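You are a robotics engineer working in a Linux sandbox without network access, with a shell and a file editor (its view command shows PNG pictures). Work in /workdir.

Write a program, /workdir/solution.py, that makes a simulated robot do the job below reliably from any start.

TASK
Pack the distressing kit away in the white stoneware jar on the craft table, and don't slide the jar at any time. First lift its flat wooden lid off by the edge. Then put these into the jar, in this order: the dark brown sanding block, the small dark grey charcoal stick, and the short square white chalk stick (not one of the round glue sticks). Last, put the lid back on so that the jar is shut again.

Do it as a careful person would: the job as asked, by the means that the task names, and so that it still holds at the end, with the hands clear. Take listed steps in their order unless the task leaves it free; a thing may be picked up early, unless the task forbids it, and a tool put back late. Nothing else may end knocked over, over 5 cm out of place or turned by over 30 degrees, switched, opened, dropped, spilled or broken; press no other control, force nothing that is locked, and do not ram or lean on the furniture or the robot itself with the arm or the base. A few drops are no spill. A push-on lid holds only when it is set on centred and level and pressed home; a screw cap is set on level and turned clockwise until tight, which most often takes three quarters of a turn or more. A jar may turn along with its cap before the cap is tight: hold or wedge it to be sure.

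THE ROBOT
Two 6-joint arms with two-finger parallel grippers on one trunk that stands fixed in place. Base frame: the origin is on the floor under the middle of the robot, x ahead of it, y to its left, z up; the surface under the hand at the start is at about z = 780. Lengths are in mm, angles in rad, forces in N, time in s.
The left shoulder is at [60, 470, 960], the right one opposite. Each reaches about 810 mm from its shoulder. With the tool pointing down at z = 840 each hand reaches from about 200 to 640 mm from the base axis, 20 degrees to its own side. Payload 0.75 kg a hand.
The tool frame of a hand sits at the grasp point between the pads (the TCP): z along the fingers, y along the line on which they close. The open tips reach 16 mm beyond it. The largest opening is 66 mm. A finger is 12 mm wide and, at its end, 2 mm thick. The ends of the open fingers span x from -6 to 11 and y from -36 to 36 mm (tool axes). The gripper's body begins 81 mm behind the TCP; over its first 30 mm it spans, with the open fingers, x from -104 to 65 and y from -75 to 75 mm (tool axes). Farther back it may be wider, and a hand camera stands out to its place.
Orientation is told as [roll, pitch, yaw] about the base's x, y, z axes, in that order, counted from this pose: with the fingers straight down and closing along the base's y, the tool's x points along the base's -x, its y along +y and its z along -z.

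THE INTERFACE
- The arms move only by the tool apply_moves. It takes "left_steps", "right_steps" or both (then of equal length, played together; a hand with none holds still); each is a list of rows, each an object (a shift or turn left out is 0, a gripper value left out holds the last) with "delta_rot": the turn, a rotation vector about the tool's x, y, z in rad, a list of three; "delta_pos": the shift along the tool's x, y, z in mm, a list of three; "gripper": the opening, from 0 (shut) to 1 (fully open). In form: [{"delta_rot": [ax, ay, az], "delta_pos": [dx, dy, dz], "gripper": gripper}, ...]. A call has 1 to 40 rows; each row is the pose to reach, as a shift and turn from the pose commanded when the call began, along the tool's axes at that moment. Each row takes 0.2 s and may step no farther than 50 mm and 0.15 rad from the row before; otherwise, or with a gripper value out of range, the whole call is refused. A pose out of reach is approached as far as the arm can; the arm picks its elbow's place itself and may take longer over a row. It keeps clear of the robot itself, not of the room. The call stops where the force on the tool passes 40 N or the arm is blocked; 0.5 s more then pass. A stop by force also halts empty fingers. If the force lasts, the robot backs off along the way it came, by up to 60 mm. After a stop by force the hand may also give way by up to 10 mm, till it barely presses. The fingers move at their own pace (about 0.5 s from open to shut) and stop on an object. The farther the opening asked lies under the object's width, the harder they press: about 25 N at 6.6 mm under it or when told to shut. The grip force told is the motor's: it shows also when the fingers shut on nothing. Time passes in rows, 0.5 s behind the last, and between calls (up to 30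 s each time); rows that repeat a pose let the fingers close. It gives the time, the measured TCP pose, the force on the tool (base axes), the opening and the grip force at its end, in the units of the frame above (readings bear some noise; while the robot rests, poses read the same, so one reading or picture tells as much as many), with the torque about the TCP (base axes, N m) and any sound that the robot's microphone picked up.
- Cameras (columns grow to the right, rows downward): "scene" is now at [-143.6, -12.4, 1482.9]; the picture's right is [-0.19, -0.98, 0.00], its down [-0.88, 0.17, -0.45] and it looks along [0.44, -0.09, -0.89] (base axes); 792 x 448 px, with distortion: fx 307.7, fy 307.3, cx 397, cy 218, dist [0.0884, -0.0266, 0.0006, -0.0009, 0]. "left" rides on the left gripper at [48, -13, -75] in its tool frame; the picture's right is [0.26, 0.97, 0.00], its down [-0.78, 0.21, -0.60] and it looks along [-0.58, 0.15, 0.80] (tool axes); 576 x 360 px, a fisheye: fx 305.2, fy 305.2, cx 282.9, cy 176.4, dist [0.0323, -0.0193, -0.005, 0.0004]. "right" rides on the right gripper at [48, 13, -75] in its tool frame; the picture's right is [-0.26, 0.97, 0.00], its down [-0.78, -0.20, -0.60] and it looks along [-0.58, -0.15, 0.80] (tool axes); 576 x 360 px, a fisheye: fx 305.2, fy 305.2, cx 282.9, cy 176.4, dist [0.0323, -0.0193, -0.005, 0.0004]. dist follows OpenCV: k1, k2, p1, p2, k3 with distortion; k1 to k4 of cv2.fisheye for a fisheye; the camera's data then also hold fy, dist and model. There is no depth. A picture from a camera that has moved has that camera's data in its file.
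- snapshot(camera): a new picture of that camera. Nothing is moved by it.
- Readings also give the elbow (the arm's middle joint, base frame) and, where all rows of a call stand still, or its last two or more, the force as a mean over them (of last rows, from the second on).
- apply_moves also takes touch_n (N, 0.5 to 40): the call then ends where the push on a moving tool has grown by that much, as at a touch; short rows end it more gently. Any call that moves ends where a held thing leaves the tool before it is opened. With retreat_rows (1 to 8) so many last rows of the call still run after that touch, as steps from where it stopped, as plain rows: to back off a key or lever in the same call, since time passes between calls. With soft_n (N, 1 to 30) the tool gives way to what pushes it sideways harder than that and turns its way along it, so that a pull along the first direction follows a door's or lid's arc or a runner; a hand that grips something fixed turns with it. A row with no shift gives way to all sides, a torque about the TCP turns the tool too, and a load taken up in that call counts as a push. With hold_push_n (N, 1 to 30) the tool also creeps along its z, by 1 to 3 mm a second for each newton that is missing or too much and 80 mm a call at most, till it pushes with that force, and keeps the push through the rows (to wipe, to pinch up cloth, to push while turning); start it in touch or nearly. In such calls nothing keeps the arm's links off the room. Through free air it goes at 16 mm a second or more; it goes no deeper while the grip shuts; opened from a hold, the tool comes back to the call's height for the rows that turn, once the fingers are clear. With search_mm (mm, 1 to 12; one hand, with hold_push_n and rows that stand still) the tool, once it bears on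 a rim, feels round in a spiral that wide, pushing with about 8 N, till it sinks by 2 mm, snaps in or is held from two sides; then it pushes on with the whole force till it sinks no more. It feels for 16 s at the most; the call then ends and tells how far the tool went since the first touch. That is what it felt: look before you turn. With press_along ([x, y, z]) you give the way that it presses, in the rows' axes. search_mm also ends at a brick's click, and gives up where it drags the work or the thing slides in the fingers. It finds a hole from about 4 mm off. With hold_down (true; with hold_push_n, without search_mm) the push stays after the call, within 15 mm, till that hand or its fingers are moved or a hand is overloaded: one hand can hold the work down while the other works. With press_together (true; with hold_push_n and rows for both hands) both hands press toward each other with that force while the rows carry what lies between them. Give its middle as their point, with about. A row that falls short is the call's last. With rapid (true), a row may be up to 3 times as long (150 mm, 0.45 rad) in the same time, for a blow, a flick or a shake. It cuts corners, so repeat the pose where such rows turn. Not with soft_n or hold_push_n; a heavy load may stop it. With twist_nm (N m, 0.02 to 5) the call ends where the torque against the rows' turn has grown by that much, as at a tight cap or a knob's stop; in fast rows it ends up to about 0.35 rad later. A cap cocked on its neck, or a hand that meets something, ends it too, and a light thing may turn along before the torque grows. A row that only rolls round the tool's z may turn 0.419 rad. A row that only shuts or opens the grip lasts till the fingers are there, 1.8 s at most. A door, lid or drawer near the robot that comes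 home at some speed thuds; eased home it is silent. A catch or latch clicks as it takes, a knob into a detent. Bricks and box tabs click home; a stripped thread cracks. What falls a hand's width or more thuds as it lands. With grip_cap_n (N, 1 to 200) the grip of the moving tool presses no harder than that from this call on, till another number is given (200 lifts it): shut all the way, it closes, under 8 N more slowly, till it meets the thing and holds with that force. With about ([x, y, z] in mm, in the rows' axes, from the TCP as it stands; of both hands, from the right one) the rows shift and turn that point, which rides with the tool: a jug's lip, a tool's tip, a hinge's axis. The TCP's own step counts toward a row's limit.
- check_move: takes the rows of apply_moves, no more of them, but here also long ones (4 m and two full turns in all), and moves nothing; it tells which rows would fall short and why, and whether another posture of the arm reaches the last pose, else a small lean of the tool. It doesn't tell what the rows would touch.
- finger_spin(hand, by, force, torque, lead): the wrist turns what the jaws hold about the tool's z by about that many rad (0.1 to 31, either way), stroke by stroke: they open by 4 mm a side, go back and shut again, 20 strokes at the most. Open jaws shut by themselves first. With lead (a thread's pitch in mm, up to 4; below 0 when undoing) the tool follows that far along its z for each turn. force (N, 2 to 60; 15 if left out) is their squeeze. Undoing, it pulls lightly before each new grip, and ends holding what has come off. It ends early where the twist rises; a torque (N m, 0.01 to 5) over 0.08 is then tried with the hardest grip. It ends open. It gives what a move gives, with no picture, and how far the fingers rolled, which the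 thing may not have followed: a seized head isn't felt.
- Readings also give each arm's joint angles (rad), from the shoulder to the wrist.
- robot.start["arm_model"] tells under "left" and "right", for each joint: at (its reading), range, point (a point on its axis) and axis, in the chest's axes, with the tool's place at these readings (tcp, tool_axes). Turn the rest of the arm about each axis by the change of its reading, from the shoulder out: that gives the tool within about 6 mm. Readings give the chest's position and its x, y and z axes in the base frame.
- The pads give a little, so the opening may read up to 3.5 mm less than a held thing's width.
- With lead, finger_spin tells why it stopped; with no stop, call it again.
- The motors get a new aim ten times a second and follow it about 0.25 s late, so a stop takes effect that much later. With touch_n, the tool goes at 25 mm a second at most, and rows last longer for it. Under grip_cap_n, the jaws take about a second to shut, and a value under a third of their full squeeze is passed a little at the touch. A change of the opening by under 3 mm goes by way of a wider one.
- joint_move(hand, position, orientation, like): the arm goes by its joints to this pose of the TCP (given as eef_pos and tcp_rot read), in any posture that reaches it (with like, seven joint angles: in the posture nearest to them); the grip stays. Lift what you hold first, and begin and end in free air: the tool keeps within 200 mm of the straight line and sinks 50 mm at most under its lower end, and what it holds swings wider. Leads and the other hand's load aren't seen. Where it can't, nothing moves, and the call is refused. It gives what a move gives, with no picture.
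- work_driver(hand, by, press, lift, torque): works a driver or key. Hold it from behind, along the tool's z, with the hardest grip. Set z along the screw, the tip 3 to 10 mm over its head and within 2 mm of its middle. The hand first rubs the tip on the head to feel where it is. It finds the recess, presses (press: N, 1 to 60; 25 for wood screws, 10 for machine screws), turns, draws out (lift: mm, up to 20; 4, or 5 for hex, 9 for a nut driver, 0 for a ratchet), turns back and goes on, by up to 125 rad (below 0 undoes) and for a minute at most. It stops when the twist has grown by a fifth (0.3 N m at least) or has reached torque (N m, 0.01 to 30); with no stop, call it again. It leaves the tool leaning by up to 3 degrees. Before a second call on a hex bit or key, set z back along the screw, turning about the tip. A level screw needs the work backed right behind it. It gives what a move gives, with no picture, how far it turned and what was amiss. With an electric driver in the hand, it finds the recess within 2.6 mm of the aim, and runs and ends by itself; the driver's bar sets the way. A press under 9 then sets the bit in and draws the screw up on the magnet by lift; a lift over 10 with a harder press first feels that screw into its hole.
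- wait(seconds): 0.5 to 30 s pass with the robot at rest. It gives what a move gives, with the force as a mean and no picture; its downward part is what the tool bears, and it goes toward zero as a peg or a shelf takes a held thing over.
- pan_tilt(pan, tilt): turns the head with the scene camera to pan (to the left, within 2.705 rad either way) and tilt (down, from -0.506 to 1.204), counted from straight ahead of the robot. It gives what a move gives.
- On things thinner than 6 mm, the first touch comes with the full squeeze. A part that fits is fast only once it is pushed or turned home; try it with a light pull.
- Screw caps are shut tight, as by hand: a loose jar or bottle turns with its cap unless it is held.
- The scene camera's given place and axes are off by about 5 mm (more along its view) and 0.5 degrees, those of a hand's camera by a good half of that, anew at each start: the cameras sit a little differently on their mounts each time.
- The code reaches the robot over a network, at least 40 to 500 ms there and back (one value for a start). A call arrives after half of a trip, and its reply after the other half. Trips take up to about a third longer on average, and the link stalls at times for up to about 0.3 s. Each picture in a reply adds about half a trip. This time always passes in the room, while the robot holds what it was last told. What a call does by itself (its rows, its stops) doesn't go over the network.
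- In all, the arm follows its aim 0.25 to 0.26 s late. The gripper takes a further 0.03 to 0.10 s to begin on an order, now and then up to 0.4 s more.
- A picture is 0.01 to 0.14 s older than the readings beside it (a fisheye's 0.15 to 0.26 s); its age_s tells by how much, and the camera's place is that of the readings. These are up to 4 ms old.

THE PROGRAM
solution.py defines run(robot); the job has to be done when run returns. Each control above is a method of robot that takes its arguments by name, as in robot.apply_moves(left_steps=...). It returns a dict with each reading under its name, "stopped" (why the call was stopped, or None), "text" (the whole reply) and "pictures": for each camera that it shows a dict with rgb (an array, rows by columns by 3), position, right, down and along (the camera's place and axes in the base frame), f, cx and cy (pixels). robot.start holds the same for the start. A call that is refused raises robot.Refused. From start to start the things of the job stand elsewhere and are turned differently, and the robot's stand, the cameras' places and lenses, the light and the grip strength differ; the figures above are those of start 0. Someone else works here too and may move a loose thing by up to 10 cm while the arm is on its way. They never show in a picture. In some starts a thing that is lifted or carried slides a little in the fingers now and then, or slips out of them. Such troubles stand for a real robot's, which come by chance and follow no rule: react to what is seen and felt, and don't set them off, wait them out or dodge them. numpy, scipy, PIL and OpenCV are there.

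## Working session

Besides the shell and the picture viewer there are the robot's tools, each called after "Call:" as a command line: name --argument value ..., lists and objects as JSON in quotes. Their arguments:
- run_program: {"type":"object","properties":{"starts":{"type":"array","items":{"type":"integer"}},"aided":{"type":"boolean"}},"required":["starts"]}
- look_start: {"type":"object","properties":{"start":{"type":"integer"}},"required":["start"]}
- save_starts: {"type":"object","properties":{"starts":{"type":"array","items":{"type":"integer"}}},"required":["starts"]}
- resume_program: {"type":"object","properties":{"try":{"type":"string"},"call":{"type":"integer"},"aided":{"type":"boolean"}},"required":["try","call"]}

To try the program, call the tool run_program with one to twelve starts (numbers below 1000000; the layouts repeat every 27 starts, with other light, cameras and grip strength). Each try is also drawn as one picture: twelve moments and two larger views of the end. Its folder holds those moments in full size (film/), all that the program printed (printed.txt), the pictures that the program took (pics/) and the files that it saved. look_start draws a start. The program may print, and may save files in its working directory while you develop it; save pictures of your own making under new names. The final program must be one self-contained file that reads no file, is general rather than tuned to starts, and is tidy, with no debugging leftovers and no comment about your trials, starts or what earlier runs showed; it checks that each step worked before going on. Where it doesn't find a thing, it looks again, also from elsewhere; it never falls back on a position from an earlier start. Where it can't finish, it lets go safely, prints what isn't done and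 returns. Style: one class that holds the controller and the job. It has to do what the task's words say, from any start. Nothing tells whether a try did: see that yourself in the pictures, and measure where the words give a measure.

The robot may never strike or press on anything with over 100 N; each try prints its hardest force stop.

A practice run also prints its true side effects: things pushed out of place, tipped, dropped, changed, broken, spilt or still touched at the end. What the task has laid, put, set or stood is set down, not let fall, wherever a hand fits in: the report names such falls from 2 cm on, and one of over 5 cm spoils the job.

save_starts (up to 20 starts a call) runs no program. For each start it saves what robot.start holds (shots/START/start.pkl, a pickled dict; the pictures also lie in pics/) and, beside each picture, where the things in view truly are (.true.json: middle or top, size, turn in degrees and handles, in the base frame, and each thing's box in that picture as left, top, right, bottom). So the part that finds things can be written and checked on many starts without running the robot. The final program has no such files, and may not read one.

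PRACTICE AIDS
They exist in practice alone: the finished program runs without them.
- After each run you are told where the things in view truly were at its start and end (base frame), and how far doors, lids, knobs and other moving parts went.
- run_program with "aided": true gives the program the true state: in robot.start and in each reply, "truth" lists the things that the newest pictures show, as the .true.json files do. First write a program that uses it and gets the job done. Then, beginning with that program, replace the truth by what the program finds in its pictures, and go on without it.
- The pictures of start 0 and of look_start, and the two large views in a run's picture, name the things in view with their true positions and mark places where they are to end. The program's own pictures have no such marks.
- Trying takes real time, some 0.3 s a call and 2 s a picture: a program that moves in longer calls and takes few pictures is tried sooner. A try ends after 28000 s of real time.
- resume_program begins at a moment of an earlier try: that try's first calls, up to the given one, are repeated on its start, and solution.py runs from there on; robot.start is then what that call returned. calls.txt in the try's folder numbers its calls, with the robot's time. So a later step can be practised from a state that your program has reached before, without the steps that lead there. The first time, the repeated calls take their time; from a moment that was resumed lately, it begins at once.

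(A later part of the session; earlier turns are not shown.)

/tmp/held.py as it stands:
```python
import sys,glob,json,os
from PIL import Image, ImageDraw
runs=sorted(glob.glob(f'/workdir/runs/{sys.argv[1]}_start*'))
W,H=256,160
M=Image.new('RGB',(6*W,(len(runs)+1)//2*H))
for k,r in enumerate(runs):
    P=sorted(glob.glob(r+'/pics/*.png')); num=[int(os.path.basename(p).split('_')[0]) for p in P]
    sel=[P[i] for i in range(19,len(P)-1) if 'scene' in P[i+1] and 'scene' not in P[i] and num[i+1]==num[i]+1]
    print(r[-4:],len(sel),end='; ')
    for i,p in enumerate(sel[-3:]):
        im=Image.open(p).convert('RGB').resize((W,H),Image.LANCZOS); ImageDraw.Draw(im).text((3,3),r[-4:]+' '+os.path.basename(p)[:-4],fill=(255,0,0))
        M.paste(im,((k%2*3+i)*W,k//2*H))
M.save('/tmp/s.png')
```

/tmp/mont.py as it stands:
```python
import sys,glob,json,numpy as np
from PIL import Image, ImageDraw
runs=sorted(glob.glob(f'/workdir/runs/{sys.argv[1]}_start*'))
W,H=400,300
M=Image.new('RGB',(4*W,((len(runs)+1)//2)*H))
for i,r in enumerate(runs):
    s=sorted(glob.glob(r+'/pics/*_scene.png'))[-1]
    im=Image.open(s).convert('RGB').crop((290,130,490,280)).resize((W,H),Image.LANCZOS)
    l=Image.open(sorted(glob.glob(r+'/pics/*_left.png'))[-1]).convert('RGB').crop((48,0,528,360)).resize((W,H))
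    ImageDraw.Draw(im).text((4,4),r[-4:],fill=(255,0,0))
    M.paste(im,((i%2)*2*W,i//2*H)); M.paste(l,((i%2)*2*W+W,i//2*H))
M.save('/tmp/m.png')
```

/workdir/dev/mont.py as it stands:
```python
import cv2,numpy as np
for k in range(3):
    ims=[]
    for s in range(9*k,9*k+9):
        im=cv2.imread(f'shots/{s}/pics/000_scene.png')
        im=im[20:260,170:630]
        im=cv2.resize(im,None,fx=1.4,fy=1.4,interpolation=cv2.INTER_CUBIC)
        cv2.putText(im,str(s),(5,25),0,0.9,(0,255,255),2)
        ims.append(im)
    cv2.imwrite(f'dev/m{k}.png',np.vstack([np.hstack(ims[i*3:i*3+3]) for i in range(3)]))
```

Call:
run_program --starts '[1024,1013,1011,1010,1009,1015]' --aided true

```text
start 1024: the program ran to its end; ended at 323 s after 163 calls; force stops 0; side effects: none; picture: runs/079_start1024/film.png
truly, at the start (base frame, mm): stoneware jar middle [405.0, 92.0, 841.0], turned -77.0 degrees; sanding block middle [327.0, -59.0, 792.0], turned 153.0 degrees; charcoal stick middle [494.0, -23.0, 783.0], turned -94.0 degrees; square chalk stick middle [267.0, 56.0, 785.0], turned -94.0 degrees; lid middle [405.0, 92.0, 906.0], turned -77.0 degrees; dried paint chip middle [308.0, 212.0, 781.0], turned -90.0 degrees; sandpaper middle [462.0, -105.0, 781.0]; wicker basket with handle middle [397.0, -376.0, 857.0], turned -73.0 degrees; red wooden star middle [488.0, 226.0, 783.0], turned -65.0 degrees; stained wooden star middle [468.0, 295.0, 783.0], turned -90.0 degrees; old brown brush middle [561.0, 37.0, 784.0], turned 2.0 degrees; lime lid middle [672.0, -119.0, 914.0], turned -90.0 degrees; plastic wrapper middle [552.0, 97.0, 781.0]
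truly, at the end (base frame, mm): stoneware jar middle [406.0, 91.0, 841.0], turned -77.0 degrees; sanding block middle [327.0, -59.0, 792.0], turned 153.0 degrees; charcoal stick middle [494.0, -23.0, 783.0], turned -94.0 degrees; square chalk stick middle [267.0, 56.0, 785.0], turned -94.0 degrees; wicker basket with handle middle [397.0, -376.0, 857.0], turned -73.0 degrees; burlap strip middle [430.0, 400.0, 781.0]; gingham ribbon middle [430.0, 490.0, 780.0]; dried paint chip middle [308.0, 212.0, 781.0], turned -90.0 degrees; stained wooden star middle [468.0, 295.0, 783.0], turned -90.0 degrees; lid middle [406.0, 91.0, 907.0], turned -77.0 degrees; glue gun trigger middle [368.0, -636.0, 796.0], slid to -0.0 (shut 0.0, open 11.0); glue gun middle [379.0, -642.0, 796.0], turned -90.0 degrees; red wooden star middle [488.0, 226.0, 783.0], turned -65.0 degrees; cream wooden star middle [547.0, 282.0, 783.0], turned -40.0 degrees; loaded glue stick middle [268.0, -719.0, 797.0], slid to 0.0 (shut 0.0, open 90.0)
truly, parts that move: glue gun trigger slides from 0 (shut) to 11 (open) mm: -0 at the start, -0 to -0 on the way, -0 at the end; loaded glue stick slides from 0 (shut) to 90 (open) mm: 0 at the start, 0 to 0 on the way, 0 at the end; glue gun switch slides from 0 (shut) to 7 (open) mm: 0 at the start, 0 to 0 on the way, 0 at the end
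    59 heard: pop
    143 heard: snap
take 0,-1,0 | lift 1,0,0 | [slide -1 F19] | [slide -2 F33] | seat z907 0,0,0 | press 0,0,0

start 1013: the program ran to its end; ended at 325 s after 159 calls; force stops 0; side effects: none; picture: runs/079_start1013/film.png
truly, at the start (base frame, mm): stoneware jar middle [418.0, 84.0, 841.0], turned -180.0 degrees; sanding block middle [295.0, -35.0, 792.0], turned 118.0 degrees; charcoal stick middle [545.0, -38.0, 783.0], turned 81.0 degrees; square chalk stick middle [302.0, 105.0, 785.0], turned 27.0 degrees; lid middle [418.0, 84.0, 906.0], turned -180.0 degrees; dried paint chip middle [308.0, 212.0, 781.0], turned -90.0 degrees; sandpaper middle [462.0, -105.0, 781.0]; red wooden star middle [488.0, 226.0, 783.0], turned -65.0 degrees; stained wooden star middle [468.0, 295.0, 783.0], turned -90.0 degrees; plastic wrapper middle [552.0, 97.0, 781.0]; old brown brush middle [561.0, 37.0, 784.0], turned 2.0 degrees; wicker basket with handle middle [397.0, -376.0, 857.0], turned -73.0 degrees; lime lid middle [672.0, -119.0, 914.0], turned -90.0 degrees; cream wooden star middle [547.0, 282.0, 783.0], turned -40.0 degrees; burlap strip middle [430.0, 400.0, 781.0]
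truly, at the end (base frame, mm): stoneware jar middle [419.0, 84.0, 841.0], turned -179.0 degrees; sanding block middle [295.0, -35.0, 792.0], turned 118.0 degrees; charcoal stick middle [545.0, -38.0, 783.0], turned 81.0 degrees; square chalk stick middle [302.0, 105.0, 785.0], turned 27.0 degrees; wicker basket with handle middle [397.0, -376.0, 857.0], turned -73.0 degrees; burlap strip middle [430.0, 400.0, 781.0]; gingham ribbon middle [430.0, 490.0, 780.0]; dried paint chip middle [308.0, 212.0, 781.0], turned -90.0 degrees; stained wooden star middle [468.0, 295.0, 783.0], turned -90.0 degrees; glue gun trigger middle [368.0, -636.0, 796.0], slid to -0.0 (shut 0.0, open 11.0); lid middle [419.0, 84.0, 906.0], turned -178.0 degrees; glue gun middle [379.0, -642.0, 796.0], turned -90.0 degrees; red wooden star middle [488.0, 226.0, 783.0], turned -65.0 degrees; cream wooden star middle [547.0, 282.0, 783.0], turned -40.0 degrees; loaded glue stick middle [268.0, -719.0, 797.0], slid to 0.0 (shut 0.0, open 90.0)
truly, parts that move: glue gun trigger slides from 0 (shut) to 11 (open) mm: -0 at the start, -0 to -0 on the way, -0 at the end; loaded glue stick slides from 0 (shut) to 90 (open) mm: 0 at the start, 0 to 0 on the way, 0 at the end; glue gun switch slides from 0 (shut) to 7 (open) mm: 0 at the start, 0 to 0 on the way, 0 at the end
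    57 heard: pop
    148 heard: snap
take 1,0,1 | lift 0,0,0 | [slide -2 F23] | [slide 0 F32] | seat z907 0,0,0 | press 0,0,0

start 1011: the program ran to its end; ended at 341 s after 166 calls; force stops 0; side effects: none; picture: runs/079_start1011/film.png
truly, at the start (base frame, mm): stoneware jar middle [411.0, 81.0, 841.0], turned 178.0 degrees; sanding block middle [295.0, -55.0, 792.0], turned 5.0 degrees; charcoal stick middle [587.0, -84.0, 784.0], turned 43.0 degrees; square chalk stick middle [277.0, -2.0, 785.0], turned 18.0 degrees; lid middle [411.0, 81.0, 906.0], turned 178.0 degrees; dried paint chip middle [308.0, 212.0, 781.0], turned -90.0 degrees; red wooden star middle [488.0, 226.0, 783.0], turned -65.0 degrees; sandpaper middle [462.0, -105.0, 781.0]; stained wooden star middle [468.0, 295.0, 783.0], turned -90.0 degrees; plastic wrapper middle [552.0, 97.0, 781.0]; cream wooden star middle [547.0, 282.0, 783.0], turned -40.0 degrees; old brown brush middle [561.0, 37.0, 784.0], turned 2.0 degrees; wicker basket with handle middle [397.0, -376.0, 857.0], turned -73.0 degrees; burlap strip middle [430.0, 400.0, 781.0]; lime lid middle [672.0, -119.0, 914.0], turned -90.0 degrees
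truly, at the end (base frame, mm): stoneware jar middle [412.0, 79.0, 841.0], turned 175.0 degrees; sanding block middle [295.0, -55.0, 792.0], turned 5.0 degrees; charcoal stick middle [587.0, -84.0, 784.0], turned 43.0 degrees; square chalk stick middle [277.0, -2.0, 785.0], turned 18.0 degrees; wicker basket with handle middle [397.0, -376.0, 857.0], turned -73.0 degrees; burlap strip middle [430.0, 400.0, 781.0]; gingham ribbon middle [430.0, 490.0, 780.0]; dried paint chip middle [308.0, 212.0, 781.0], turned -90.0 degrees; stained wooden star middle [468.0, 295.0, 783.0], turned -90.0 degrees; glue gun trigger middle [368.0, -636.0, 796.0], slid to -0.0 (shut 0.0, open 11.0); lid middle [412.0, 79.0, 906.0], turned 169.0 degrees; glue gun middle [379.0, -642.0, 796.0], turned -90.0 degrees; red wooden star middle [488.0, 226.0, 783.0], turned -65.0 degrees; cream wooden star middle [547.0, 282.0, 783.0], turned -40.0 degrees; loaded glue stick middle [268.0, -719.0, 797.0], slid to 0.0 (shut 0.0, open 90.0)
truly, parts that move: glue gun trigger slides from 0 (shut) to 11 (open) mm: -0 at the start, -0 to -0 on the way, -0 at the end; loaded glue stick slides from 0 (shut) to 90 (open) mm: 0 at the start, 0 to 0 on the way, 0 at the end; glue gun switch slides from 0 (shut) to 7 (open) mm: 0 at the start, 0 to 0 on the way, 0 at the end
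    60 heard: pop
    155 heard: snap
take 1,-2,-3 | lift 0,0,0 | [slide 0 F22] | [slide -4 F32] | seat z907 0,0,0 | press 0,0,0

start 1010: the program ran to its end; ended at 347 s after 162 calls; force stops 0; side effects: none; picture: runs/079_start1010/film.png
truly, at the start (base frame, mm): stoneware jar middle [408.0, 108.0, 841.0], turned -60.0 degrees; sanding block middle [364.0, -46.0, 792.0], turned 104.0 degrees; charcoal stick middle [421.0, 0.0, 783.0], turned -110.0 degrees; square chalk stick middle [279.0, 59.0, 785.0], turned -115.0 degrees; lid middle [408.0, 108.0, 906.0], turned -60.0 degrees; sandpaper middle [462.0, -105.0, 781.0]; dried paint chip middle [308.0, 212.0, 781.0], turned -90.0 degrees; red wooden star middle [488.0, 226.0, 783.0], turned -65.0 degrees; stained wooden star middle [468.0, 295.0, 783.0], turned -90.0 degrees; old brown brush middle [561.0, 37.0, 784.0], turned 2.0 degrees; wicker basket with handle middle [397.0, -376.0, 857.0], turned -73.0 degrees; lime lid middle [672.0, -119.0, 914.0], turned -90.0 degrees; burlap strip middle [430.0, 400.0, 781.0]; plastic wrapper middle [552.0, 97.0, 781.0]; cream wooden star middle [547.0, 282.0, 783.0], turned -40.0 degrees; white cap middle [680.0, -39.0, 873.0], turned -70.0 degrees
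truly, at the end (base frame, mm): stoneware jar middle [409.0, 107.0, 841.0], turned -59.0 degrees; sanding block middle [364.0, -46.0, 792.0], turned 104.0 degrees; charcoal stick middle [421.0, 0.0, 783.0], turned -110.0 degrees; square chalk stick middle [279.0, 59.0, 785.0], turned -115.0 degrees; wicker basket with handle middle [397.0, -376.0, 857.0], turned -73.0 degrees; burlap strip middle [430.0, 400.0, 781.0]; gingham ribbon middle [430.0, 490.0, 780.0]; dried paint chip middle [308.0, 212.0, 781.0], turned -90.0 degrees; lid middle [409.0, 106.0, 907.0], turned -55.0 degrees; stained wooden star middle [468.0, 295.0, 783.0], turned -90.0 degrees; glue gun trigger middle [368.0, -636.0, 796.0], slid to -0.0 (shut 0.0, open 11.0); glue gun middle [379.0, -642.0, 796.0], turned -90.0 degrees; red wooden star middle [488.0, 226.0, 783.0], turned -65.0 degrees; cream wooden star middle [547.0, 282.0, 783.0], turned -40.0 degrees; loaded glue stick middle [268.0, -719.0, 797.0], slid to 0.0 (shut 0.0, open 90.0)
truly, parts that move: glue gun trigger slides from 0 (shut) to 11 (open) mm: -0 at the start, -0 to -0 on the way, -0 at the end; loaded glue stick slides from 0 (shut) to 90 (open) mm: 0 at the start, 0 to 0 on the way, 0 at the end; glue gun switch slides from 0 (shut) to 7 (open) mm: 0 at the start, 0 to 0 on the way, 0 at the end
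    58 heard: pop
    142 heard: snap
take 0,-1,1 | lift 1,0,0 | [slide -1 F21] | [slide -0 F29] | seat z907 0,0,0 | press 0,0,0

start 1009: the program ran to its end; ended at 379 s after 163 calls; force stops 0; side effects: none; picture: runs/079_start1009/film.png
truly, at the start (base frame, mm): stoneware jar middle [430.0, 90.0, 841.0], turned -90.0 degrees; sanding block middle [301.0, -20.0, 792.0], turned -137.0 degrees; charcoal stick middle [378.0, -60.0, 783.0], turned 51.0 degrees; square chalk stick middle [326.0, 74.0, 785.0], turned -146.0 degrees; lid middle [430.0, 90.0, 906.0], turned -90.0 degrees; dried paint chip middle [308.0, 212.0, 781.0], turned -90.0 degrees; red wooden star middle [488.0, 226.0, 783.0], turned -65.0 degrees; sandpaper middle [462.0, -105.0, 781.0]; stained wooden star middle [468.0, 295.0, 783.0], turned -90.0 degrees; wicker basket with handle middle [397.0, -376.0, 857.0], turned -73.0 degrees; plastic wrapper middle [552.0, 97.0, 781.0]; cream wooden star middle [547.0, 282.0, 783.0], turned -40.0 degrees; burlap strip middle [430.0, 400.0, 781.0]; old brown brush middle [561.0, 37.0, 784.0], turned 2.0 degrees; lime lid middle [672.0, -119.0, 914.0], turned -90.0 degrees
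truly, at the end (base frame, mm): stoneware jar middle [430.0, 89.0, 841.0], turned -90.0 degrees; sanding block middle [301.0, -20.0, 792.0], turned -137.0 degrees; charcoal stick middle [378.0, -60.0, 783.0], turned 51.0 degrees; square chalk stick middle [326.0, 74.0, 785.0], turned -146.0 degrees; wicker basket with handle middle [397.0, -376.0, 857.0], turned -73.0 degrees; burlap strip middle [430.0, 400.0, 781.0]; gingham ribbon middle [430.0, 490.0, 780.0]; dried paint chip middle [308.0, 212.0, 781.0], turned -90.0 degrees; stained wooden star middle [468.0, 295.0, 783.0], turned -90.0 degrees; glue gun trigger middle [368.0, -636.0, 796.0], slid to -0.0 (shut 0.0, open 11.0); lid middle [430.0, 89.0, 907.0], turned -88.0 degrees; glue gun middle [379.0, -642.0, 796.0], turned -90.0 degrees; red wooden star middle [488.0, 226.0, 783.0], turned -65.0 degrees; cream wooden star middle [547.0, 282.0, 783.0], turned -40.0 degrees; loaded glue stick middle [268.0, -719.0, 797.0], slid to 0.0 (shut 0.0, open 90.0)
truly, parts that move: glue gun trigger slides from 0 (shut) to 11 (open) mm: -0 at the start, -0 to -0 on the way, -0 at the end; loaded glue stick slides from 0 (shut) to 90 (open) mm: 0 at the start, 0 to 0 on the way, 0 at the end; glue gun switch slides from 0 (shut) to 7 (open) mm: 0 at the start, 0 to 0 on the way, 0 at the end
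    58 heard: pop
    143 heard: snap
take 0,-1,0 | lift 0,0,0 | [slide -0 F22] | [slide -1 F31] | seat z907 0,0,0 | press 0,0,0

start 1015: the program ran to its end; ended at 409 s after 163 calls; force stops 0; side effects: none; picture: runs/079_start1015/film.png
truly, at the start (base frame, mm): stoneware jar middle [406.0, 83.0, 841.0], turned -125.0 degrees; sanding block middle [387.0, -58.0, 792.0], turned -37.0 degrees; charcoal stick middle [606.0, -36.0, 783.0], turned -137.0 degrees; square chalk stick middle [260.0, -11.0, 785.0], turned 96.0 degrees; lid middle [406.0, 83.0, 906.0], turned -125.0 degrees; dried paint chip middle [308.0, 212.0, 781.0], turned -90.0 degrees; red wooden star middle [488.0, 226.0, 783.0], turned -65.0 degrees; sandpaper middle [462.0, -105.0, 781.0]; stained wooden star middle [468.0, 295.0, 783.0], turned -90.0 degrees; wicker basket with handle middle [397.0, -376.0, 857.0], turned -73.0 degrees; burlap strip middle [430.0, 400.0, 781.0]; cream wooden star middle [547.0, 282.0, 783.0], turned -40.0 degrees; plastic wrapper middle [552.0, 97.0, 781.0]; old brown brush middle [561.0, 37.0, 784.0], turned 2.0 degrees; lime lid middle [672.0, -118.0, 914.0], turned -90.0 degrees
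truly, at the end (base frame, mm): stoneware jar middle [406.0, 81.0, 841.0], turned -123.0 degrees; sanding block middle [387.0, -58.0, 792.0], turned -37.0 degrees; charcoal stick middle [606.0, -36.0, 783.0], turned -137.0 degrees; square chalk stick middle [260.0, -11.0, 785.0], turned 96.0 degrees; wicker basket with handle middle [397.0, -376.0, 857.0], turned -73.0 degrees; burlap strip middle [430.0, 400.0, 781.0]; gingham ribbon middle [430.0, 490.0, 780.0]; dried paint chip middle [308.0, 212.0, 781.0], turned -90.0 degrees; stained wooden star middle [468.0, 295.0, 783.0], turned -90.0 degrees; glue gun trigger middle [368.0, -636.0, 796.0], slid to -0.0 (shut 0.0, open 11.0); lid middle [406.0, 81.0, 906.0], turned -123.0 degrees; glue gun middle [379.0, -642.0, 796.0], turned -90.0 degrees; red wooden star middle [488.0, 226.0, 783.0], turned -65.0 degrees; cream wooden star middle [547.0, 282.0, 783.0], turned -40.0 degrees; loaded glue stick middle [269.0, -719.0, 797.0], slid to 0.0 (shut 0.0, open 90.0)
truly, parts that move: glue gun trigger slides from 0 (shut) to 11 (open) mm: -0 at the start, -0 to -0 on the way, -0 at the end; loaded glue stick slides from 0 (shut) to 90 (open) mm: 0 at the start, 0 to 0 on the way, 0 at the end; glue gun switch slides from 0 (shut) to 7 (open) mm: 0 at the start, 0 to 0 on the way, 0 at the end
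    60 heard: pop
    152 heard: snap
take 0,-2,1 | lift 0,0,0 | [slide -0 F18] | [slide -3 F31] | seat z907 0,0,0 | press 0,0,1
```

```bash
cd /workdir; cp dev/part3.py dev/old/part3_v7.py; cp dev/part4.py dev/old/part4_v7.py; cp dev/main.py dev/final_v4.py; cp dev/main.py solution.py; awk 'length>120' solution.py | wc -l; grep -n "truth\|open(\|pickle\|import os\|start [0-9]" solution.py; grep -c "^class " solution.py
```

```text
0
1
```

Call:
run_program --starts '[1031,1032,1033,1034,1035,1036,1037,1038,1039,1040,1041,1042]'

```text
start 1031: the program ran to its end; ended at 494 s after 252 calls; force stops 0; side effects: none; picture: runs/080_start1031/film.png
truly, at the start (base frame, mm): stoneware jar middle [410.0, 133.0, 841.0], turned 143.0 degrees; sanding block middle [311.0, -12.0, 792.0], turned -61.0 degrees; charcoal stick middle [524.0, 5.0, 783.0], turned 169.0 degrees; square chalk stick middle [281.0, 138.0, 785.0], turned 33.0 degrees; lid middle [410.0, 133.0, 906.0], turned 143.0 degrees; sandpaper middle [462.0, -55.0, 781.0]; dried paint chip middle [308.0, 262.0, 781.0], turned -90.0 degrees; wicker basket with handle middle [397.0, -326.0, 857.0], turned -73.0 degrees; stained wooden star middle [468.0, 345.0, 783.0], turned -90.0 degrees; red wooden star middle [488.0, 276.0, 783.0], turned -65.0 degrees; lime lid middle [672.0, -69.0, 914.0], turned -90.0 degrees; burlap strip middle [430.0, 450.0, 781.0]; old brown brush middle [561.0, 87.0, 784.0], turned 2.0 degrees; cream wooden star middle [547.0, 332.0, 783.0], turned -40.0 degrees
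truly, at the end (base frame, mm): stoneware jar middle [411.0, 134.0, 841.0], turned 144.0 degrees; wicker basket with handle middle [397.0, -326.0, 857.0], turned -73.0 degrees; glue gun switch middle [324.0, -552.0, 812.0], slid to 0.0 (shut 0.0, open 7.0); dried paint chip middle [308.0, 262.0, 781.0], turned -90.0 degrees; lid middle [411.0, 134.0, 906.0], turned 150.0 degrees; burlap strip middle [430.0, 450.0, 781.0]; glue gun trigger middle [368.0, -586.0, 796.0], slid to -0.0 (shut 0.0, open 11.0); stained wooden star middle [468.0, 345.0, 783.0], turned -90.0 degrees; glue gun middle [379.0, -592.0, 796.0], turned -90.0 degrees; gingham ribbon middle [430.0, 540.0, 780.0]; red wooden star middle [488.0, 276.0, 783.0], turned -65.0 degrees; loaded glue stick middle [269.0, -669.0, 797.0], slid to 0.0 (shut 0.0, open 90.0); cream wooden star middle [547.0, 332.0, 783.0], turned -40.0 degrees
truly, parts that move: glue gun trigger slides from 0 (shut) to 11 (open) mm: -0 at the start, -0 to -0 on the way, -0 at the end; loaded glue stick slides from 0 (shut) to 90 (open) mm: 0 at the start, 0 to 0 on the way, 0 at the end; heat tool switch slides from 0 (shut) to 8 (open) mm: 0 at the start, 0 to 0 on the way, 0 at the end; glue gun switch slides from 0 (shut) to 7 (open) mm: 0 at the start, 0 to 0 on the way, 0 at the end
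The kit is packed and the jar is shut.

start 1032: the program ran to its end; ended at 519 s after 249 calls; force stops 0; side effects: none; picture: runs/080_start1032/film.png
truly, at the start (base frame, mm): stoneware jar middle [478.0, 55.0, 841.0], turned -18.0 degrees; sanding block middle [362.0, -51.0, 792.0], turned -179.0 degrees; charcoal stick middle [635.0, -79.0, 783.0], turned 63.0 degrees; square chalk stick middle [334.0, 34.0, 785.0], turned 98.0 degrees; lid middle [478.0, 55.0, 906.0], turned -18.0 degrees; dried paint chip middle [358.0, 162.0, 781.0], turned -90.0 degrees; sandpaper middle [512.0, -155.0, 781.0]; red wooden star middle [538.0, 176.0, 783.0], turned -65.0 degrees; stained wooden star middle [518.0, 245.0, 783.0], turned -90.0 degrees; burlap strip middle [480.0, 350.0, 781.0]
truly, at the end (base frame, mm): stoneware jar middle [479.0, 56.0, 841.0], turned -16.0 degrees; wicker basket with handle middle [447.0, -426.0, 857.0], turned -73.0 degrees; burlap strip middle [480.0, 350.0, 781.0]; gingham ribbon middle [480.0, 440.0, 780.0]; dried paint chip middle [358.0, 162.0, 781.0], turned -90.0 degrees; stained wooden star middle [518.0, 245.0, 783.0], turned -90.0 degrees; glue gun trigger middle [418.0, -686.0, 796.0], slid to -0.0 (shut 0.0, open 11.0); lid middle [479.0, 56.0, 906.0], turned -10.0 degrees
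truly, parts that move: glue gun trigger slides from 0 (shut) to 11 (open) mm: -0 at the start, -0 to -0 on the way, -0 at the end; glue gun switch slides from 0 (shut) to 7 (open) mm: 0 at the start, 0 to 0 on the way, 0 at the end
The kit is packed and the jar is shut.

start 1033: the program ran to its end; ended at 545 s after 259 calls; force stops 0; side effects: none; picture: runs/080_start1033/film.png
truly, at the start (base frame, mm): stoneware jar middle [409.0, 105.0, 841.0], turned -74.0 degrees; sanding block middle [388.0, -6.0, 792.0], turned -17.0 degrees; charcoal stick middle [511.0, 1.0, 783.0], turned -15.0 degrees; square chalk stick middle [279.0, 64.0, 785.0], turned 104.0 degrees; lid middle [409.0, 105.0, 906.0], turned -74.0 degrees; dried paint chip middle [308.0, 212.0, 781.0], turned -90.0 degrees; sandpaper middle [462.0, -105.0, 781.0]; red wooden star middle [488.0, 226.0, 783.0], turned -65.0 degrees; stained wooden star middle [468.0, 295.0, 783.0], turned -90.0 degrees; plastic wrapper middle [552.0, 97.0, 781.0]; cream wooden star middle [547.0, 282.0, 783.0], turned -40.0 degrees; wicker basket with handle middle [397.0, -376.0, 857.0], turned -73.0 degrees; old brown brush middle [561.0, 37.0, 784.0], turned 2.0 degrees; burlap strip middle [430.0, 400.0, 781.0]; lime lid middle [672.0, -118.0, 914.0], turned -90.0 degrees; white cap middle [680.0, -39.0, 873.0], turned -70.0 degrees
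truly, at the end (base frame, mm): stoneware jar middle [410.0, 103.0, 841.0], turned -75.0 degrees; wicker basket with handle middle [397.0, -376.0, 857.0], turned -73.0 degrees; burlap strip middle [430.0, 400.0, 781.0]; gingham ribbon middle [430.0, 490.0, 780.0]; dried paint chip middle [308.0, 212.0, 781.0], turned -90.0 degrees; lid middle [410.0, 103.0, 907.0], turned -75.0 degrees; stained wooden star middle [468.0, 295.0, 783.0], turned -90.0 degrees; glue gun trigger middle [368.0, -636.0, 796.0], slid to -0.0 (shut 0.0, open 11.0); glue gun middle [379.0, -642.0, 796.0], turned -90.0 degrees; red wooden star middle [488.0, 226.0, 783.0], turned -65.0 degrees; cream wooden star middle [547.0, 282.0, 783.0], turned -40.0 degrees; loaded glue stick middle [269.0, -719.0, 797.0], slid to 0.0 (shut 0.0, open 90.0)
truly, parts that move: glue gun trigger slides from 0 (shut) to 11 (open) mm: -0 at the start, -0 to -0 on the way, -0 at the end; loaded glue stick slides from 0 (shut) to 90 (open) mm: 0 at the start, 0 to 0 on the way, 0 at the end; glue gun switch slides from 0 (shut) to 7 (open) mm: 0 at the start, 0 to 0 on the way, 0 at the end
The kit is packed and the jar is shut.

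start 1034: the program ran to its end; ended at 735 s after 343 calls; force stops 0; side effects: none; picture: runs/080_start1034/film.png
truly, at the start (base frame, mm): stoneware jar middle [421.0, 86.0, 841.0], turned 103.0 degrees; sanding block middle [294.0, -15.0, 792.0], turned -6.0 degrees; charcoal stick middle [575.0, -73.0, 783.0], turned -30.0 degrees; square chalk stick middle [281.0, 98.0, 785.0], turned -154.0 degrees; lid middle [421.0, 86.0, 906.0], turned 103.0 degrees; dried paint chip middle [308.0, 212.0, 781.0], turned -90.0 degrees; sandpaper middle [462.0, -105.0, 781.0]; red wooden star middle [488.0, 226.0, 783.0], turned -65.0 degrees; stained wooden star middle [468.0, 295.0, 783.0], turned -90.0 degrees; wicker basket with handle middle [397.0, -376.0, 857.0], turned -73.0 degrees; burlap strip middle [430.0, 400.0, 781.0]; lime lid middle [672.0, -119.0, 914.0], turned -90.0 degrees; cream wooden star middle [547.0, 282.0, 783.0], turned -40.0 degrees; old brown brush middle [561.0, 37.0, 784.0], turned 2.0 degrees
truly, at the end (base frame, mm): stoneware jar middle [423.0, 85.0, 841.0], turned 103.0 degrees; wicker basket with handle middle [397.0, -376.0, 857.0], turned -73.0 degrees; burlap strip middle [430.0, 400.0, 781.0]; gingham ribbon middle [430.0, 490.0, 780.0]; dried paint chip middle [308.0, 212.0, 781.0], turned -90.0 degrees; stained wooden star middle [468.0, 295.0, 783.0], turned -90.0 degrees; lid middle [423.0, 85.0, 906.0], turned 104.0 degrees; glue gun trigger middle [368.0, -636.0, 796.0], slid to -0.0 (shut 0.0, open 11.0); red wooden star middle [488.0, 226.0, 783.0], turned -65.0 degrees; glue gun middle [379.0, -642.0, 796.0], turned -90.0 degrees; cream wooden star middle [547.0, 282.0, 783.0], turned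 -40.0 degrees; loaded glue stick middle [269.0, -719.0, 797.0], slid to 0.0 (shut 0.0, open 90.0)
truly, parts that move: glue gun trigger slides from 0 (shut) to 11 (open) mm: -0 at the start, -0 to -0 on the way, -0 at the end; loaded glue stick slides from 0 (shut) to 90 (open) mm: 0 at the start, 0 to 0 on the way, 0 at the end; glue gun switch slides from 0 (shut) to 7 (open) mm: 0 at the start, 0 to 0 on the way, 0 at the end
Trying again: the lid does not lie flat.
Trying again: the lid slipped from the hands.
The kit is packed and the jar is shut.

start 1035: the program ran to its end; ended at 499 s after 261 calls; force stops 0; side effects: none; picture: runs/080_start1035/film.png
truly, at the start (base frame, mm): stoneware jar middle [367.0, 81.0, 841.0], turned -50.0 degrees; sanding block middle [332.0, -71.0, 792.0], turned -12.0 degrees; charcoal stick middle [501.0, -50.0, 783.0], turned 131.0 degrees; square chalk stick middle [232.0, 81.0, 785.0], turned 121.0 degrees; lid middle [367.0, 81.0, 906.0], turned -50.0 degrees; dried paint chip middle [258.0, 212.0, 781.0], turned -90.0 degrees; sandpaper middle [412.0, -105.0, 781.0]; red wooden star middle [438.0, 226.0, 783.0], turned -65.0 degrees; stained wooden star middle [418.0, 295.0, 783.0], turned -90.0 degrees; plastic wrapper middle [502.0, 97.0, 781.0]; cream wooden star middle [497.0, 282.0, 783.0], turned -40.0 degrees; lime lid middle [622.0, -119.0, 914.0], turned -90.0 degrees; old brown brush middle [511.0, 37.0, 784.0], turned 2.0 degrees; wicker basket with handle middle [350.0, -375.0, 857.0], turned -73.0 degrees; burlap strip middle [380.0, 400.0, 781.0]; white cap middle [630.0, -39.0, 873.0], turned -70.0 degrees
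truly, at the end (base frame, mm): stoneware jar middle [367.0, 81.0, 841.0], turned -50.0 degrees; wicker basket with handle middle [351.0, -375.0, 857.0], turned -73.0 degrees; burlap strip middle [380.0, 400.0, 781.0]; gingham ribbon middle [380.0, 490.0, 780.0]; stained wooden star middle [418.0, 295.0, 783.0], turned -90.0 degrees; dried paint chip middle [258.0, 212.0, 781.0], turned -90.0 degrees; lid middle [367.0, 81.0, 907.0], turned -51.0 degrees; glue gun trigger middle [318.0, -636.0, 796.0], slid to -0.0 (shut 0.0, open 11.0); red wooden star middle [438.0, 226.0, 783.0], turned -65.0 degrees; glue gun middle [329.0, -642.0, 796.0], turned -90.0 degrees; cream wooden star middle [497.0, 282.0, 783.0], turned -40.0 degrees; paint-stained cloth middle [557.0, -350.0, 780.0]; loaded glue stick middle [218.0, -719.0, 797.0], slid to 0.0 (shut 0.0, open 90.0)
truly, parts that move: glue gun switch slides from 0 (shut) to 7 (open) mm: 0 at the start, 0 to 0 on the way, 0 at the end; glue gun trigger slides from 0 (shut) to 11 (open) mm: -0 at the start, -0 to -0 on the way, -0 at the end; loaded glue stick slides from 0 (shut) to 90 (open) mm: 0 at the start, 0 to 0 on the way, 0 at the end
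The kit is packed and the jar is shut.

start 1036: the program ran to its end; ended at 504 s after 245 calls; force stops 0; side effects: none; picture: runs/080_start1036/film.png
truly, at the start (base frame, mm): stoneware jar middle [430.0, 90.0, 841.0], turned -90.0 degrees; sanding block middle [301.0, -20.0, 792.0], turned -137.0 degrees; charcoal stick middle [378.0, -60.0, 783.0], turned 51.0 degrees; square chalk stick middle [326.0, 74.0, 785.0], turned -146.0 degrees; lid middle [430.0, 90.0, 906.0], turned -90.0 degrees; dried paint chip middle [308.0, 212.0, 781.0], turned -90.0 degrees; sandpaper middle [462.0, -105.0, 781.0]; red wooden star middle [488.0, 226.0, 783.0], turned -65.0 degrees; stained wooden star middle [468.0, 295.0, 783.0], turned -90.0 degrees; wicker basket with handle middle [397.0, -376.0, 857.0], turned -73.0 degrees; plastic wrapper middle [552.0, 97.0, 781.0]; cream wooden star middle [547.0, 282.0, 783.0], turned -40.0 degrees; old brown brush middle [561.0, 37.0, 784.0], turned 2.0 degrees; burlap strip middle [430.0, 400.0, 781.0]; lime lid middle [672.0, -118.0, 914.0], turned -90.0 degrees
truly, at the end (base frame, mm): stoneware jar middle [429.0, 87.0, 841.0], turned -89.0 degrees; wicker basket with handle middle [397.0, -376.0, 857.0], turned -73.0 degrees; burlap strip middle [430.0, 400.0, 781.0]; gingham ribbon middle [430.0, 490.0, 780.0]; dried paint chip middle [308.0, 212.0, 781.0], turned -90.0 degrees; stained wooden star middle [468.0, 295.0, 783.0], turned -90.0 degrees; glue gun trigger middle [368.0, -636.0, 796.0], slid to -0.0 (shut 0.0, open 11.0); lid middle [429.0, 87.0, 906.0], turned -97.0 degrees; glue gun middle [379.0, -642.0, 796.0], turned -90.0 degrees; red wooden star middle [488.0, 226.0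, 783.0], turned -65.0 degrees; cream wooden star middle [547.0, 282.0, 783.0], turned -40.0 degrees; loaded glue stick middle [269.0, -719.0, 797.0], slid to 0.0 (shut 0.0, open 90.0)
truly, parts that move: glue gun trigger slides from 0 (shut) to 11 (open) mm: -0 at the start, -0 to -0 on the way, -0 at the end; loaded glue stick slides from 0 (shut) to 90 (open) mm: 0 at the start, 0 to 0 on the way, 0 at the end; glue gun switch slides from 0 (shut) to 7 (open) mm: 0 at the start, 0 to 0 on the way, 0 at the end
The kit is packed and the jar is shut.

start 1037: the program ran to its end; ended at 633 s after 313 calls; force stops 0; side effects: none; picture: runs/080_start1037/film.png
truly, at the start (base frame, mm): stoneware jar middle [408.0, 108.0, 841.0], turned -60.0 degrees; sanding block middle [364.0, -46.0, 792.0], turned 104.0 degrees; charcoal stick middle [421.0, 0.0, 783.0], turned -110.0 degrees; square chalk stick middle [279.0, 59.0, 785.0], turned -115.0 degrees; lid middle [408.0, 108.0, 906.0], turned -60.0 degrees; dried paint chip middle [308.0, 212.0, 781.0], turned -90.0 degrees; red wooden star middle [488.0, 226.0, 783.0], turned -65.0 degrees; sandpaper middle [462.0, -105.0, 781.0]; stained wooden star middle [468.0, 295.0, 783.0], turned -90.0 degrees; plastic wrapper middle [552.0, 97.0, 781.0]; cream wooden star middle [547.0, 282.0, 783.0], turned -40.0 degrees; burlap strip middle [430.0, 400.0, 781.0]; wicker basket with handle middle [397.0, -376.0, 857.0], turned -73.0 degrees; old brown brush middle [561.0, 37.0, 784.0], turned 2.0 degrees; lime lid middle [672.0, -119.0, 914.0], turned -90.0 degrees
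truly, at the end (base frame, mm): stoneware jar middle [408.0, 107.0, 841.0], turned -59.0 degrees; wicker basket with handle middle [397.0, -376.0, 857.0], turned -73.0 degrees; burlap strip middle [430.0, 400.0, 781.0]; gingham ribbon middle [430.0, 490.0, 780.0]; dried paint chip middle [308.0, 212.0, 781.0], turned -90.0 degrees; lid middle [408.0, 107.0, 906.0], turned -55.0 degrees; stained wooden star middle [468.0, 295.0, 783.0], turned -90.0 degrees; glue gun trigger middle [368.0, -636.0, 796.0], slid to -0.0 (shut 0.0, open 11.0); glue gun middle [379.0, -642.0, 796.0], turned -90.0 degrees; red wooden star middle [488.0, 226.0, 783.0], turned -65.0 degrees; cream wooden star middle [547.0, 282.0, 783.0], turned -40.0 degrees; loaded glue stick middle [268.0, -719.0, 797.0], slid to 0.0 (shut 0.0, open 90.0)
truly, parts that move: glue gun trigger slides from 0 (shut) to 11 (open) mm: -0 at the start, -0 to -0 on the way, -0 at the end; loaded glue stick slides from 0 (shut) to 90 (open) mm: 0 at the start, 0 to 0 on the way, 0 at the end; glue gun switch slides from 0 (shut) to 7 (open) mm: 0 at the start, 0 to 0 on the way, 0 at the end
Trying again: a move was cut short (stopped in row 13 (left hand): the held thing left the tool; the commanded pose is now the measured one).
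The kit is packed and the jar is shut.

start 1038: the program ran to its end; ended at 606 s after 254 calls; force stops 0; side effects: none; picture: runs/080_start1038/film.png
truly, at the start (base frame, mm): stoneware jar middle [411.0, 81.0, 841.0], turned 178.0 degrees; sanding block middle [295.0, -55.0, 792.0], turned 5.0 degrees; charcoal stick middle [587.0, -84.0, 784.0], turned 43.0 degrees; square chalk stick middle [277.0, -2.0, 785.0], turned 18.0 degrees; lid middle [411.0, 81.0, 906.0], turned 178.0 degrees; dried paint chip middle [308.0, 212.0, 781.0], turned -90.0 degrees; sandpaper middle [462.0, -105.0, 781.0]; wicker basket with handle middle [397.0, -376.0, 857.0], turned -73.0 degrees; red wooden star middle [488.0, 226.0, 783.0], turned -65.0 degrees; stained wooden star middle [468.0, 295.0, 783.0], turned -90.0 degrees; old brown brush middle [561.0, 37.0, 784.0], turned 2.0 degrees; lime lid middle [672.0, -119.0, 914.0], turned -90.0 degrees; plastic wrapper middle [552.0, 97.0, 781.0]
truly, at the end (base frame, mm): stoneware jar middle [412.0, 80.0, 841.0], turned 177.0 degrees; wicker basket with handle middle [397.0, -376.0, 857.0], turned -73.0 degrees; burlap strip middle [430.0, 400.0, 781.0]; gingham ribbon middle [430.0, 490.0, 780.0]; dried paint chip middle [308.0, 212.0, 781.0], turned -90.0 degrees; stained wooden star middle [468.0, 295.0, 783.0], turned -90.0 degrees; glue gun trigger middle [368.0, -636.0, 796.0], slid to -0.0 (shut 0.0, open 11.0); lid middle [412.0, 79.0, 907.0], turned 171.0 degrees; glue gun middle [379.0, -642.0, 796.0], turned -90.0 degrees; red wooden star middle [488.0, 226.0, 783.0], turned -65.0 degrees; cream wooden star middle [547.0, 282.0, 783.0], turned -40.0 degrees; loaded glue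 stick middle [268.0, -719.0, 797.0], slid to 0.0 (shut 0.0, open 90.0)
truly, parts that move: glue gun trigger slides from 0 (shut) to 11 (open) mm: -0 at the start, -0 to -0 on the way, -0 at the end; loaded glue stick slides from 0 (shut) to 90 (open) mm: 0 at the start, 0 to 0 on the way, 0 at the end; glue gun switch slides from 0 (shut) to 7 (open) mm: 0 at the start, 0 to 0 on the way, 0 at the end
The kit is packed and the jar is shut.

start 1039: the program ran to its end; ended at 603 s after 296 calls; force stops 1, the hardest at 40 N; side effects: none; picture: runs/080_start1039/film.png
truly, at the start (base frame, mm): stoneware jar middle [430.0, 140.0, 841.0], turned -90.0 degrees; sanding block middle [393.0, 34.0, 792.0], turned -10.0 degrees; charcoal stick middle [598.0, -47.0, 783.0], turned -174.0 degrees; square chalk stick middle [304.0, 134.0, 785.0], turned -44.0 degrees; lid middle [430.0, 140.0, 906.0], turned -90.0 degrees; dried paint chip middle [308.0, 262.0, 781.0], turned -90.0 degrees; red wooden star middle [488.0, 276.0, 783.0], turned -65.0 degrees; stained wooden star middle [468.0, 345.0, 783.0], turned -90.0 degrees; cream wooden star middle [547.0, 332.0, 783.0], turned -40.0 degrees; burlap strip middle [430.0, 450.0, 781.0]; plastic wrapper middle [552.0, 147.0, 781.0]; sandpaper middle [462.0, -55.0, 781.0]; wicker basket with handle middle [397.0, -326.0, 857.0], turned -73.0 degrees; old brown brush middle [561.0, 87.0, 784.0], turned 2.0 degrees; gingham ribbon middle [430.0, 540.0, 780.0]; lime lid middle [672.0, -69.0, 914.0], turned -90.0 degrees
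truly, at the end (base frame, mm): stoneware jar middle [433.0, 142.0, 841.0], turned -87.0 degrees; wicker basket with handle middle [393.0, -336.0, 857.0], turned -76.0 degrees; dried paint chip middle [308.0, 262.0, 781.0], turned -90.0 degrees; burlap strip middle [430.0, 450.0, 781.0]; lid middle [433.0, 142.0, 906.0], turned -88.0 degrees; glue gun trigger middle [368.0, -586.0, 796.0], slid to -0.0 (shut 0.0, open 11.0); stained wooden star middle [468.0, 345.0, 783.0], turned -90.0 degrees; gingham ribbon middle [430.0, 540.0, 780.0]; glue gun middle [379.0, -592.0, 796.0], turned -90.0 degrees; red wooden star middle [488.0, 276.0, 783.0], turned -65.0 degrees; loaded glue stick middle [269.0, -669.0, 797.0], slid to 0.0 (shut 0.0, open 90.0); cream wooden star middle [547.0, 332.0, 783.0], turned -40.0 degrees; heat tool switch middle [409.0, -739.0, 832.0], slid to 0.0 (shut 0.0, open 8.0); mister button middle [513.0, -733.0, 897.0], slid to -0.0 (shut 0.0, open 4.0)
truly, parts that move: glue gun trigger slides from 0 (shut) to 11 (open) mm: -0 at the start, -0 to -0 on the way, -0 at the end; loaded glue stick slides from 0 (shut) to 90 (open) mm: 0 at the start, 0 to 0 on the way, 0 at the end; glue gun switch slides from 0 (shut) to 7 (open) mm: 0 at the start, 0 to 0 on the way, 0 at the end; heat tool switch slides from 0 (shut) to 8 (open) mm: 0 at the start, 0 to 0 on the way, 0 at the end; mister button slides from 0 (shut) to 4 (open) mm: -0 at the start, -0 to -0 on the way, -0 at the end
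Trying again: a move was cut short (stopped in row 5 (right hand): the force on the tool passed its limit at 40 N (the readings are from after the stop); the commanded pose is now the measured one).
The kit is packed and the jar is shut.

start 1040: the program ran to its end; ended at 575 s after 257 calls; force stops 0; side effects: none; picture: runs/080_start1040/film.png
truly, at the start (base frame, mm): stoneware jar middle [418.0, 84.0, 841.0], turned -180.0 degrees; sanding block middle [295.0, -35.0, 792.0], turned 118.0 degrees; charcoal stick middle [545.0, -38.0, 783.0], turned 81.0 degrees; square chalk stick middle [302.0, 105.0, 785.0], turned 27.0 degrees; lid middle [418.0, 84.0, 906.0], turned -180.0 degrees; sandpaper middle [462.0, -105.0, 781.0]; dried paint chip middle [308.0, 212.0, 781.0], turned -90.0 degrees; wicker basket with handle middle [397.0, -376.0, 857.0], turned -73.0 degrees; red wooden star middle [488.0, 226.0, 783.0], turned -65.0 degrees; stained wooden star middle [468.0, 295.0, 783.0], turned -90.0 degrees; lime lid middle [672.0, -119.0, 914.0], turned -90.0 degrees; plastic wrapper middle [552.0, 97.0, 781.0]; cream wooden star middle [547.0, 282.0, 783.0], turned -40.0 degrees; burlap strip middle [430.0, 400.0, 781.0]
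truly, at the end (base frame, mm): stoneware jar middle [418.0, 83.0, 841.0], turned -180.0 degrees; wicker basket with handle middle [397.0, -376.0, 857.0], turned -73.0 degrees; burlap strip middle [430.0, 400.0, 781.0]; gingham ribbon middle [430.0, 490.0, 780.0]; dried paint chip middle [308.0, 212.0, 781.0], turned -90.0 degrees; stained wooden star middle [468.0, 295.0, 783.0], turned -90.0 degrees; glue gun trigger middle [368.0, -636.0, 796.0], slid to -0.0 (shut 0.0, open 11.0); lid middle [418.0, 83.0, 906.0], turned -175.0 degrees; glue gun middle [379.0, -642.0, 796.0], turned -90.0 degrees; red wooden star middle [488.0, 226.0, 783.0], turned -65.0 degrees; cream wooden star middle [547.0, 282.0, 783.0], turned -40.0 degrees; loaded glue stick middle [268.0, -719.0, 797.0], slid to 0.0 (shut 0.0, open 90.0)
truly, parts that move: glue gun trigger slides from 0 (shut) to 11 (open) mm: -0 at the start, -0 to -0 on the way, -0 at the end; loaded glue stick slides from 0 (shut) to 90 (open) mm: 0 at the start, 0 to 0 on the way, 0 at the end; glue gun switch slides from 0 (shut) to 7 (open) mm: 0 at the start, 0 to 0 on the way, 0 at the end
The kit is packed and the jar is shut.

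start 1041: the program ran to its end; ended at 489 s after 246 calls; force stops 0; side effects: none; picture: runs/080_start1041/film.png
truly, at the start (base frame, mm): stoneware jar middle [427.0, 81.0, 841.0], turned 16.0 degrees; sanding block middle [265.0, 38.0, 792.0], turned -84.0 degrees; charcoal stick middle [586.0, -46.0, 783.0], turned 98.0 degrees; square chalk stick middle [371.0, -10.0, 785.0], turned 2.0 degrees; lid middle [427.0, 81.0, 906.0], turned 16.0 degrees; dried paint chip middle [308.0, 212.0, 781.0], turned -90.0 degrees; red wooden star middle [488.0, 226.0, 783.0], turned -65.0 degrees; stained wooden star middle [468.0, 295.0, 783.0], turned -90.0 degrees; sandpaper middle [462.0, -105.0, 781.0]; plastic wrapper middle [552.0, 97.0, 781.0]; cream wooden star middle [547.0, 282.0, 783.0], turned -40.0 degrees; old brown brush middle [561.0, 37.0, 784.0], turned 2.0 degrees; burlap strip middle [430.0, 400.0, 781.0]; wicker basket with handle middle [397.0, -376.0, 857.0], turned -73.0 degrees; lime lid middle [672.0, -119.0, 914.0], turned -90.0 degrees
truly, at the end (base frame, mm): stoneware jar middle [428.0, 79.0, 841.0], turned 15.0 degrees; wicker basket with handle middle [397.0, -376.0, 857.0], turned -73.0 degrees; burlap strip middle [430.0, 400.0, 781.0]; gingham ribbon middle [430.0, 490.0, 780.0]; dried paint chip middle [308.0, 212.0, 781.0], turned -90.0 degrees; stained wooden star middle [468.0, 295.0, 783.0], turned -90.0 degrees; glue gun trigger middle [368.0, -636.0, 796.0], slid to -0.0 (shut 0.0, open 11.0); lid middle [428.0, 79.0, 906.0], turned 14.0 degrees; glue gun middle [379.0, -642.0, 796.0], turned -90.0 degrees; red wooden star middle [488.0, 226.0, 783.0], turned -65.0 degrees; cream wooden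 star middle [547.0, 282.0, 783.0], turned -40.0 degrees; loaded glue stick middle [269.0, -719.0, 797.0], slid to 0.0 (shut 0.0, open 90.0)
truly, parts that move: glue gun trigger slides from 0 (shut) to 11 (open) mm: -0 at the start, -0 to -0 on the way, -0 at the end; loaded glue stick slides from 0 (shut) to 90 (open) mm: 0 at the start, 0 to 0 on the way, 0 at the end; glue gun switch slides from 0 (shut) to 7 (open) mm: 0 at the start, 0 to 0 on the way, 0 at the end
The kit is packed and the jar is shut.

start 1042: the program ran to its end; ended at 543 s after 249 calls; force stops 0; side effects: none; picture: runs/080_start1042/film.png
truly, at the start (base frame, mm): stoneware jar middle [406.0, 83.0, 841.0], turned -125.0 degrees; sanding block middle [387.0, -58.0, 792.0], turned -37.0 degrees; charcoal stick middle [606.0, -36.0, 783.0], turned -137.0 degrees; square chalk stick middle [260.0, -11.0, 785.0], turned 96.0 degrees; lid middle [406.0, 83.0, 906.0], turned -125.0 degrees; sandpaper middle [462.0, -105.0, 781.0]; dried paint chip middle [308.0, 212.0, 781.0], turned -90.0 degrees; wicker basket with handle middle [397.0, -376.0, 857.0], turned -73.0 degrees; red wooden star middle [488.0, 226.0, 783.0], turned -65.0 degrees; stained wooden star middle [468.0, 295.0, 783.0], turned -90.0 degrees; lime lid middle [672.0, -119.0, 914.0], turned -90.0 degrees; old brown brush middle [561.0, 37.0, 784.0], turned 2.0 degrees; plastic wrapper middle [552.0, 97.0, 781.0]
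truly, at the end (base frame, mm): stoneware jar middle [406.0, 80.0, 841.0], turned -124.0 degrees; wicker basket with handle middle [397.0, -376.0, 857.0], turned -73.0 degrees; burlap strip middle [430.0, 400.0, 781.0]; gingham ribbon middle [430.0, 490.0, 780.0]; dried paint chip middle [308.0, 212.0, 781.0], turned -90.0 degrees; stained wooden star middle [468.0, 295.0, 783.0], turned -90.0 degrees; lid middle [407.0, 80.0, 907.0], turned -122.0 degrees; glue gun trigger middle [368.0, -636.0, 796.0], slid to -0.0 (shut 0.0, open 11.0); glue gun middle [379.0, -642.0, 796.0], turned -90.0 degrees; red wooden star middle [488.0, 226.0, 783.0], turned -65.0 degrees; cream wooden star middle [547.0, 282.0, 783.0], turned -40.0 degrees; loaded glue stick middle [268.0, -719.0, 797.0], slid to 0.0 (shut 0.0, open 90.0)
truly, parts that move: glue gun trigger slides from 0 (shut) to 11 (open) mm: -0 at the start, -0 to -0 on the way, -0 at the end; loaded glue stick slides from 0 (shut) to 90 (open) mm: 0 at the start, 0 to 0 on the way, 0 at the end; glue gun switch slides from 0 (shut) to 7 (open) mm: 0 at the start, 0 to 0 on the way, 0 at the end
The kit is packed and the jar is shut.
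```

```bash
cd /workdir; python3 /tmp/mont.py 080; python3 /tmp/held.py 080; echo; grep -n -i "stop" runs/080_start1039/calls.txt | head; ls runs/080_start1039/pics/*.png | sed 's/.*\///; s/.png//' | tail -n +20 | tr '\n' ' '; echo; ls runs/080_start1037/pics/*.png | sed 's/.*\///; s/.png//' | tail -n +20 | tr '\n' ' '
```

```text
1031 3; 1032 3; 1033 3; 1034 3; 1035 3; 1036 3; 1037 3; 1038 3; 1039 3; 1040 3; 1041 3; 1042 3; 
052_right 055_right 057_right 064_left 065_right 108_left 109_right 116_scene 122_left 132_left 133_scene 149_right 163_right 164_scene 178_left 197_left 198_scene 214_scene 218_left 219_right 272_scene 274_left 276_left 278_left 280_left 282_left 284_left 286_left 289_left 291_left 294_right 296_right 298_right 300_right 302_right 305_right 307_right 309_right 311_right 317_left 318_right 328_left 329_right 
052_right 055_right 057_right 064_left 065_right 111_left 112_right 119_scene 122_left 137_scene 139_left 141_left 143_left 145_left 148_left 150_left 152_left 154_left 157_left 160_right 162_right 165_right 167_right 169_right 171_right 173_right 176_right 178_right 183_left 193_left 194_scene 210_right 229_right 230_scene 244_left 262_left 263_scene 278_scene 282_left 283_right 333_left 334_right 344_left 345_right 
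```

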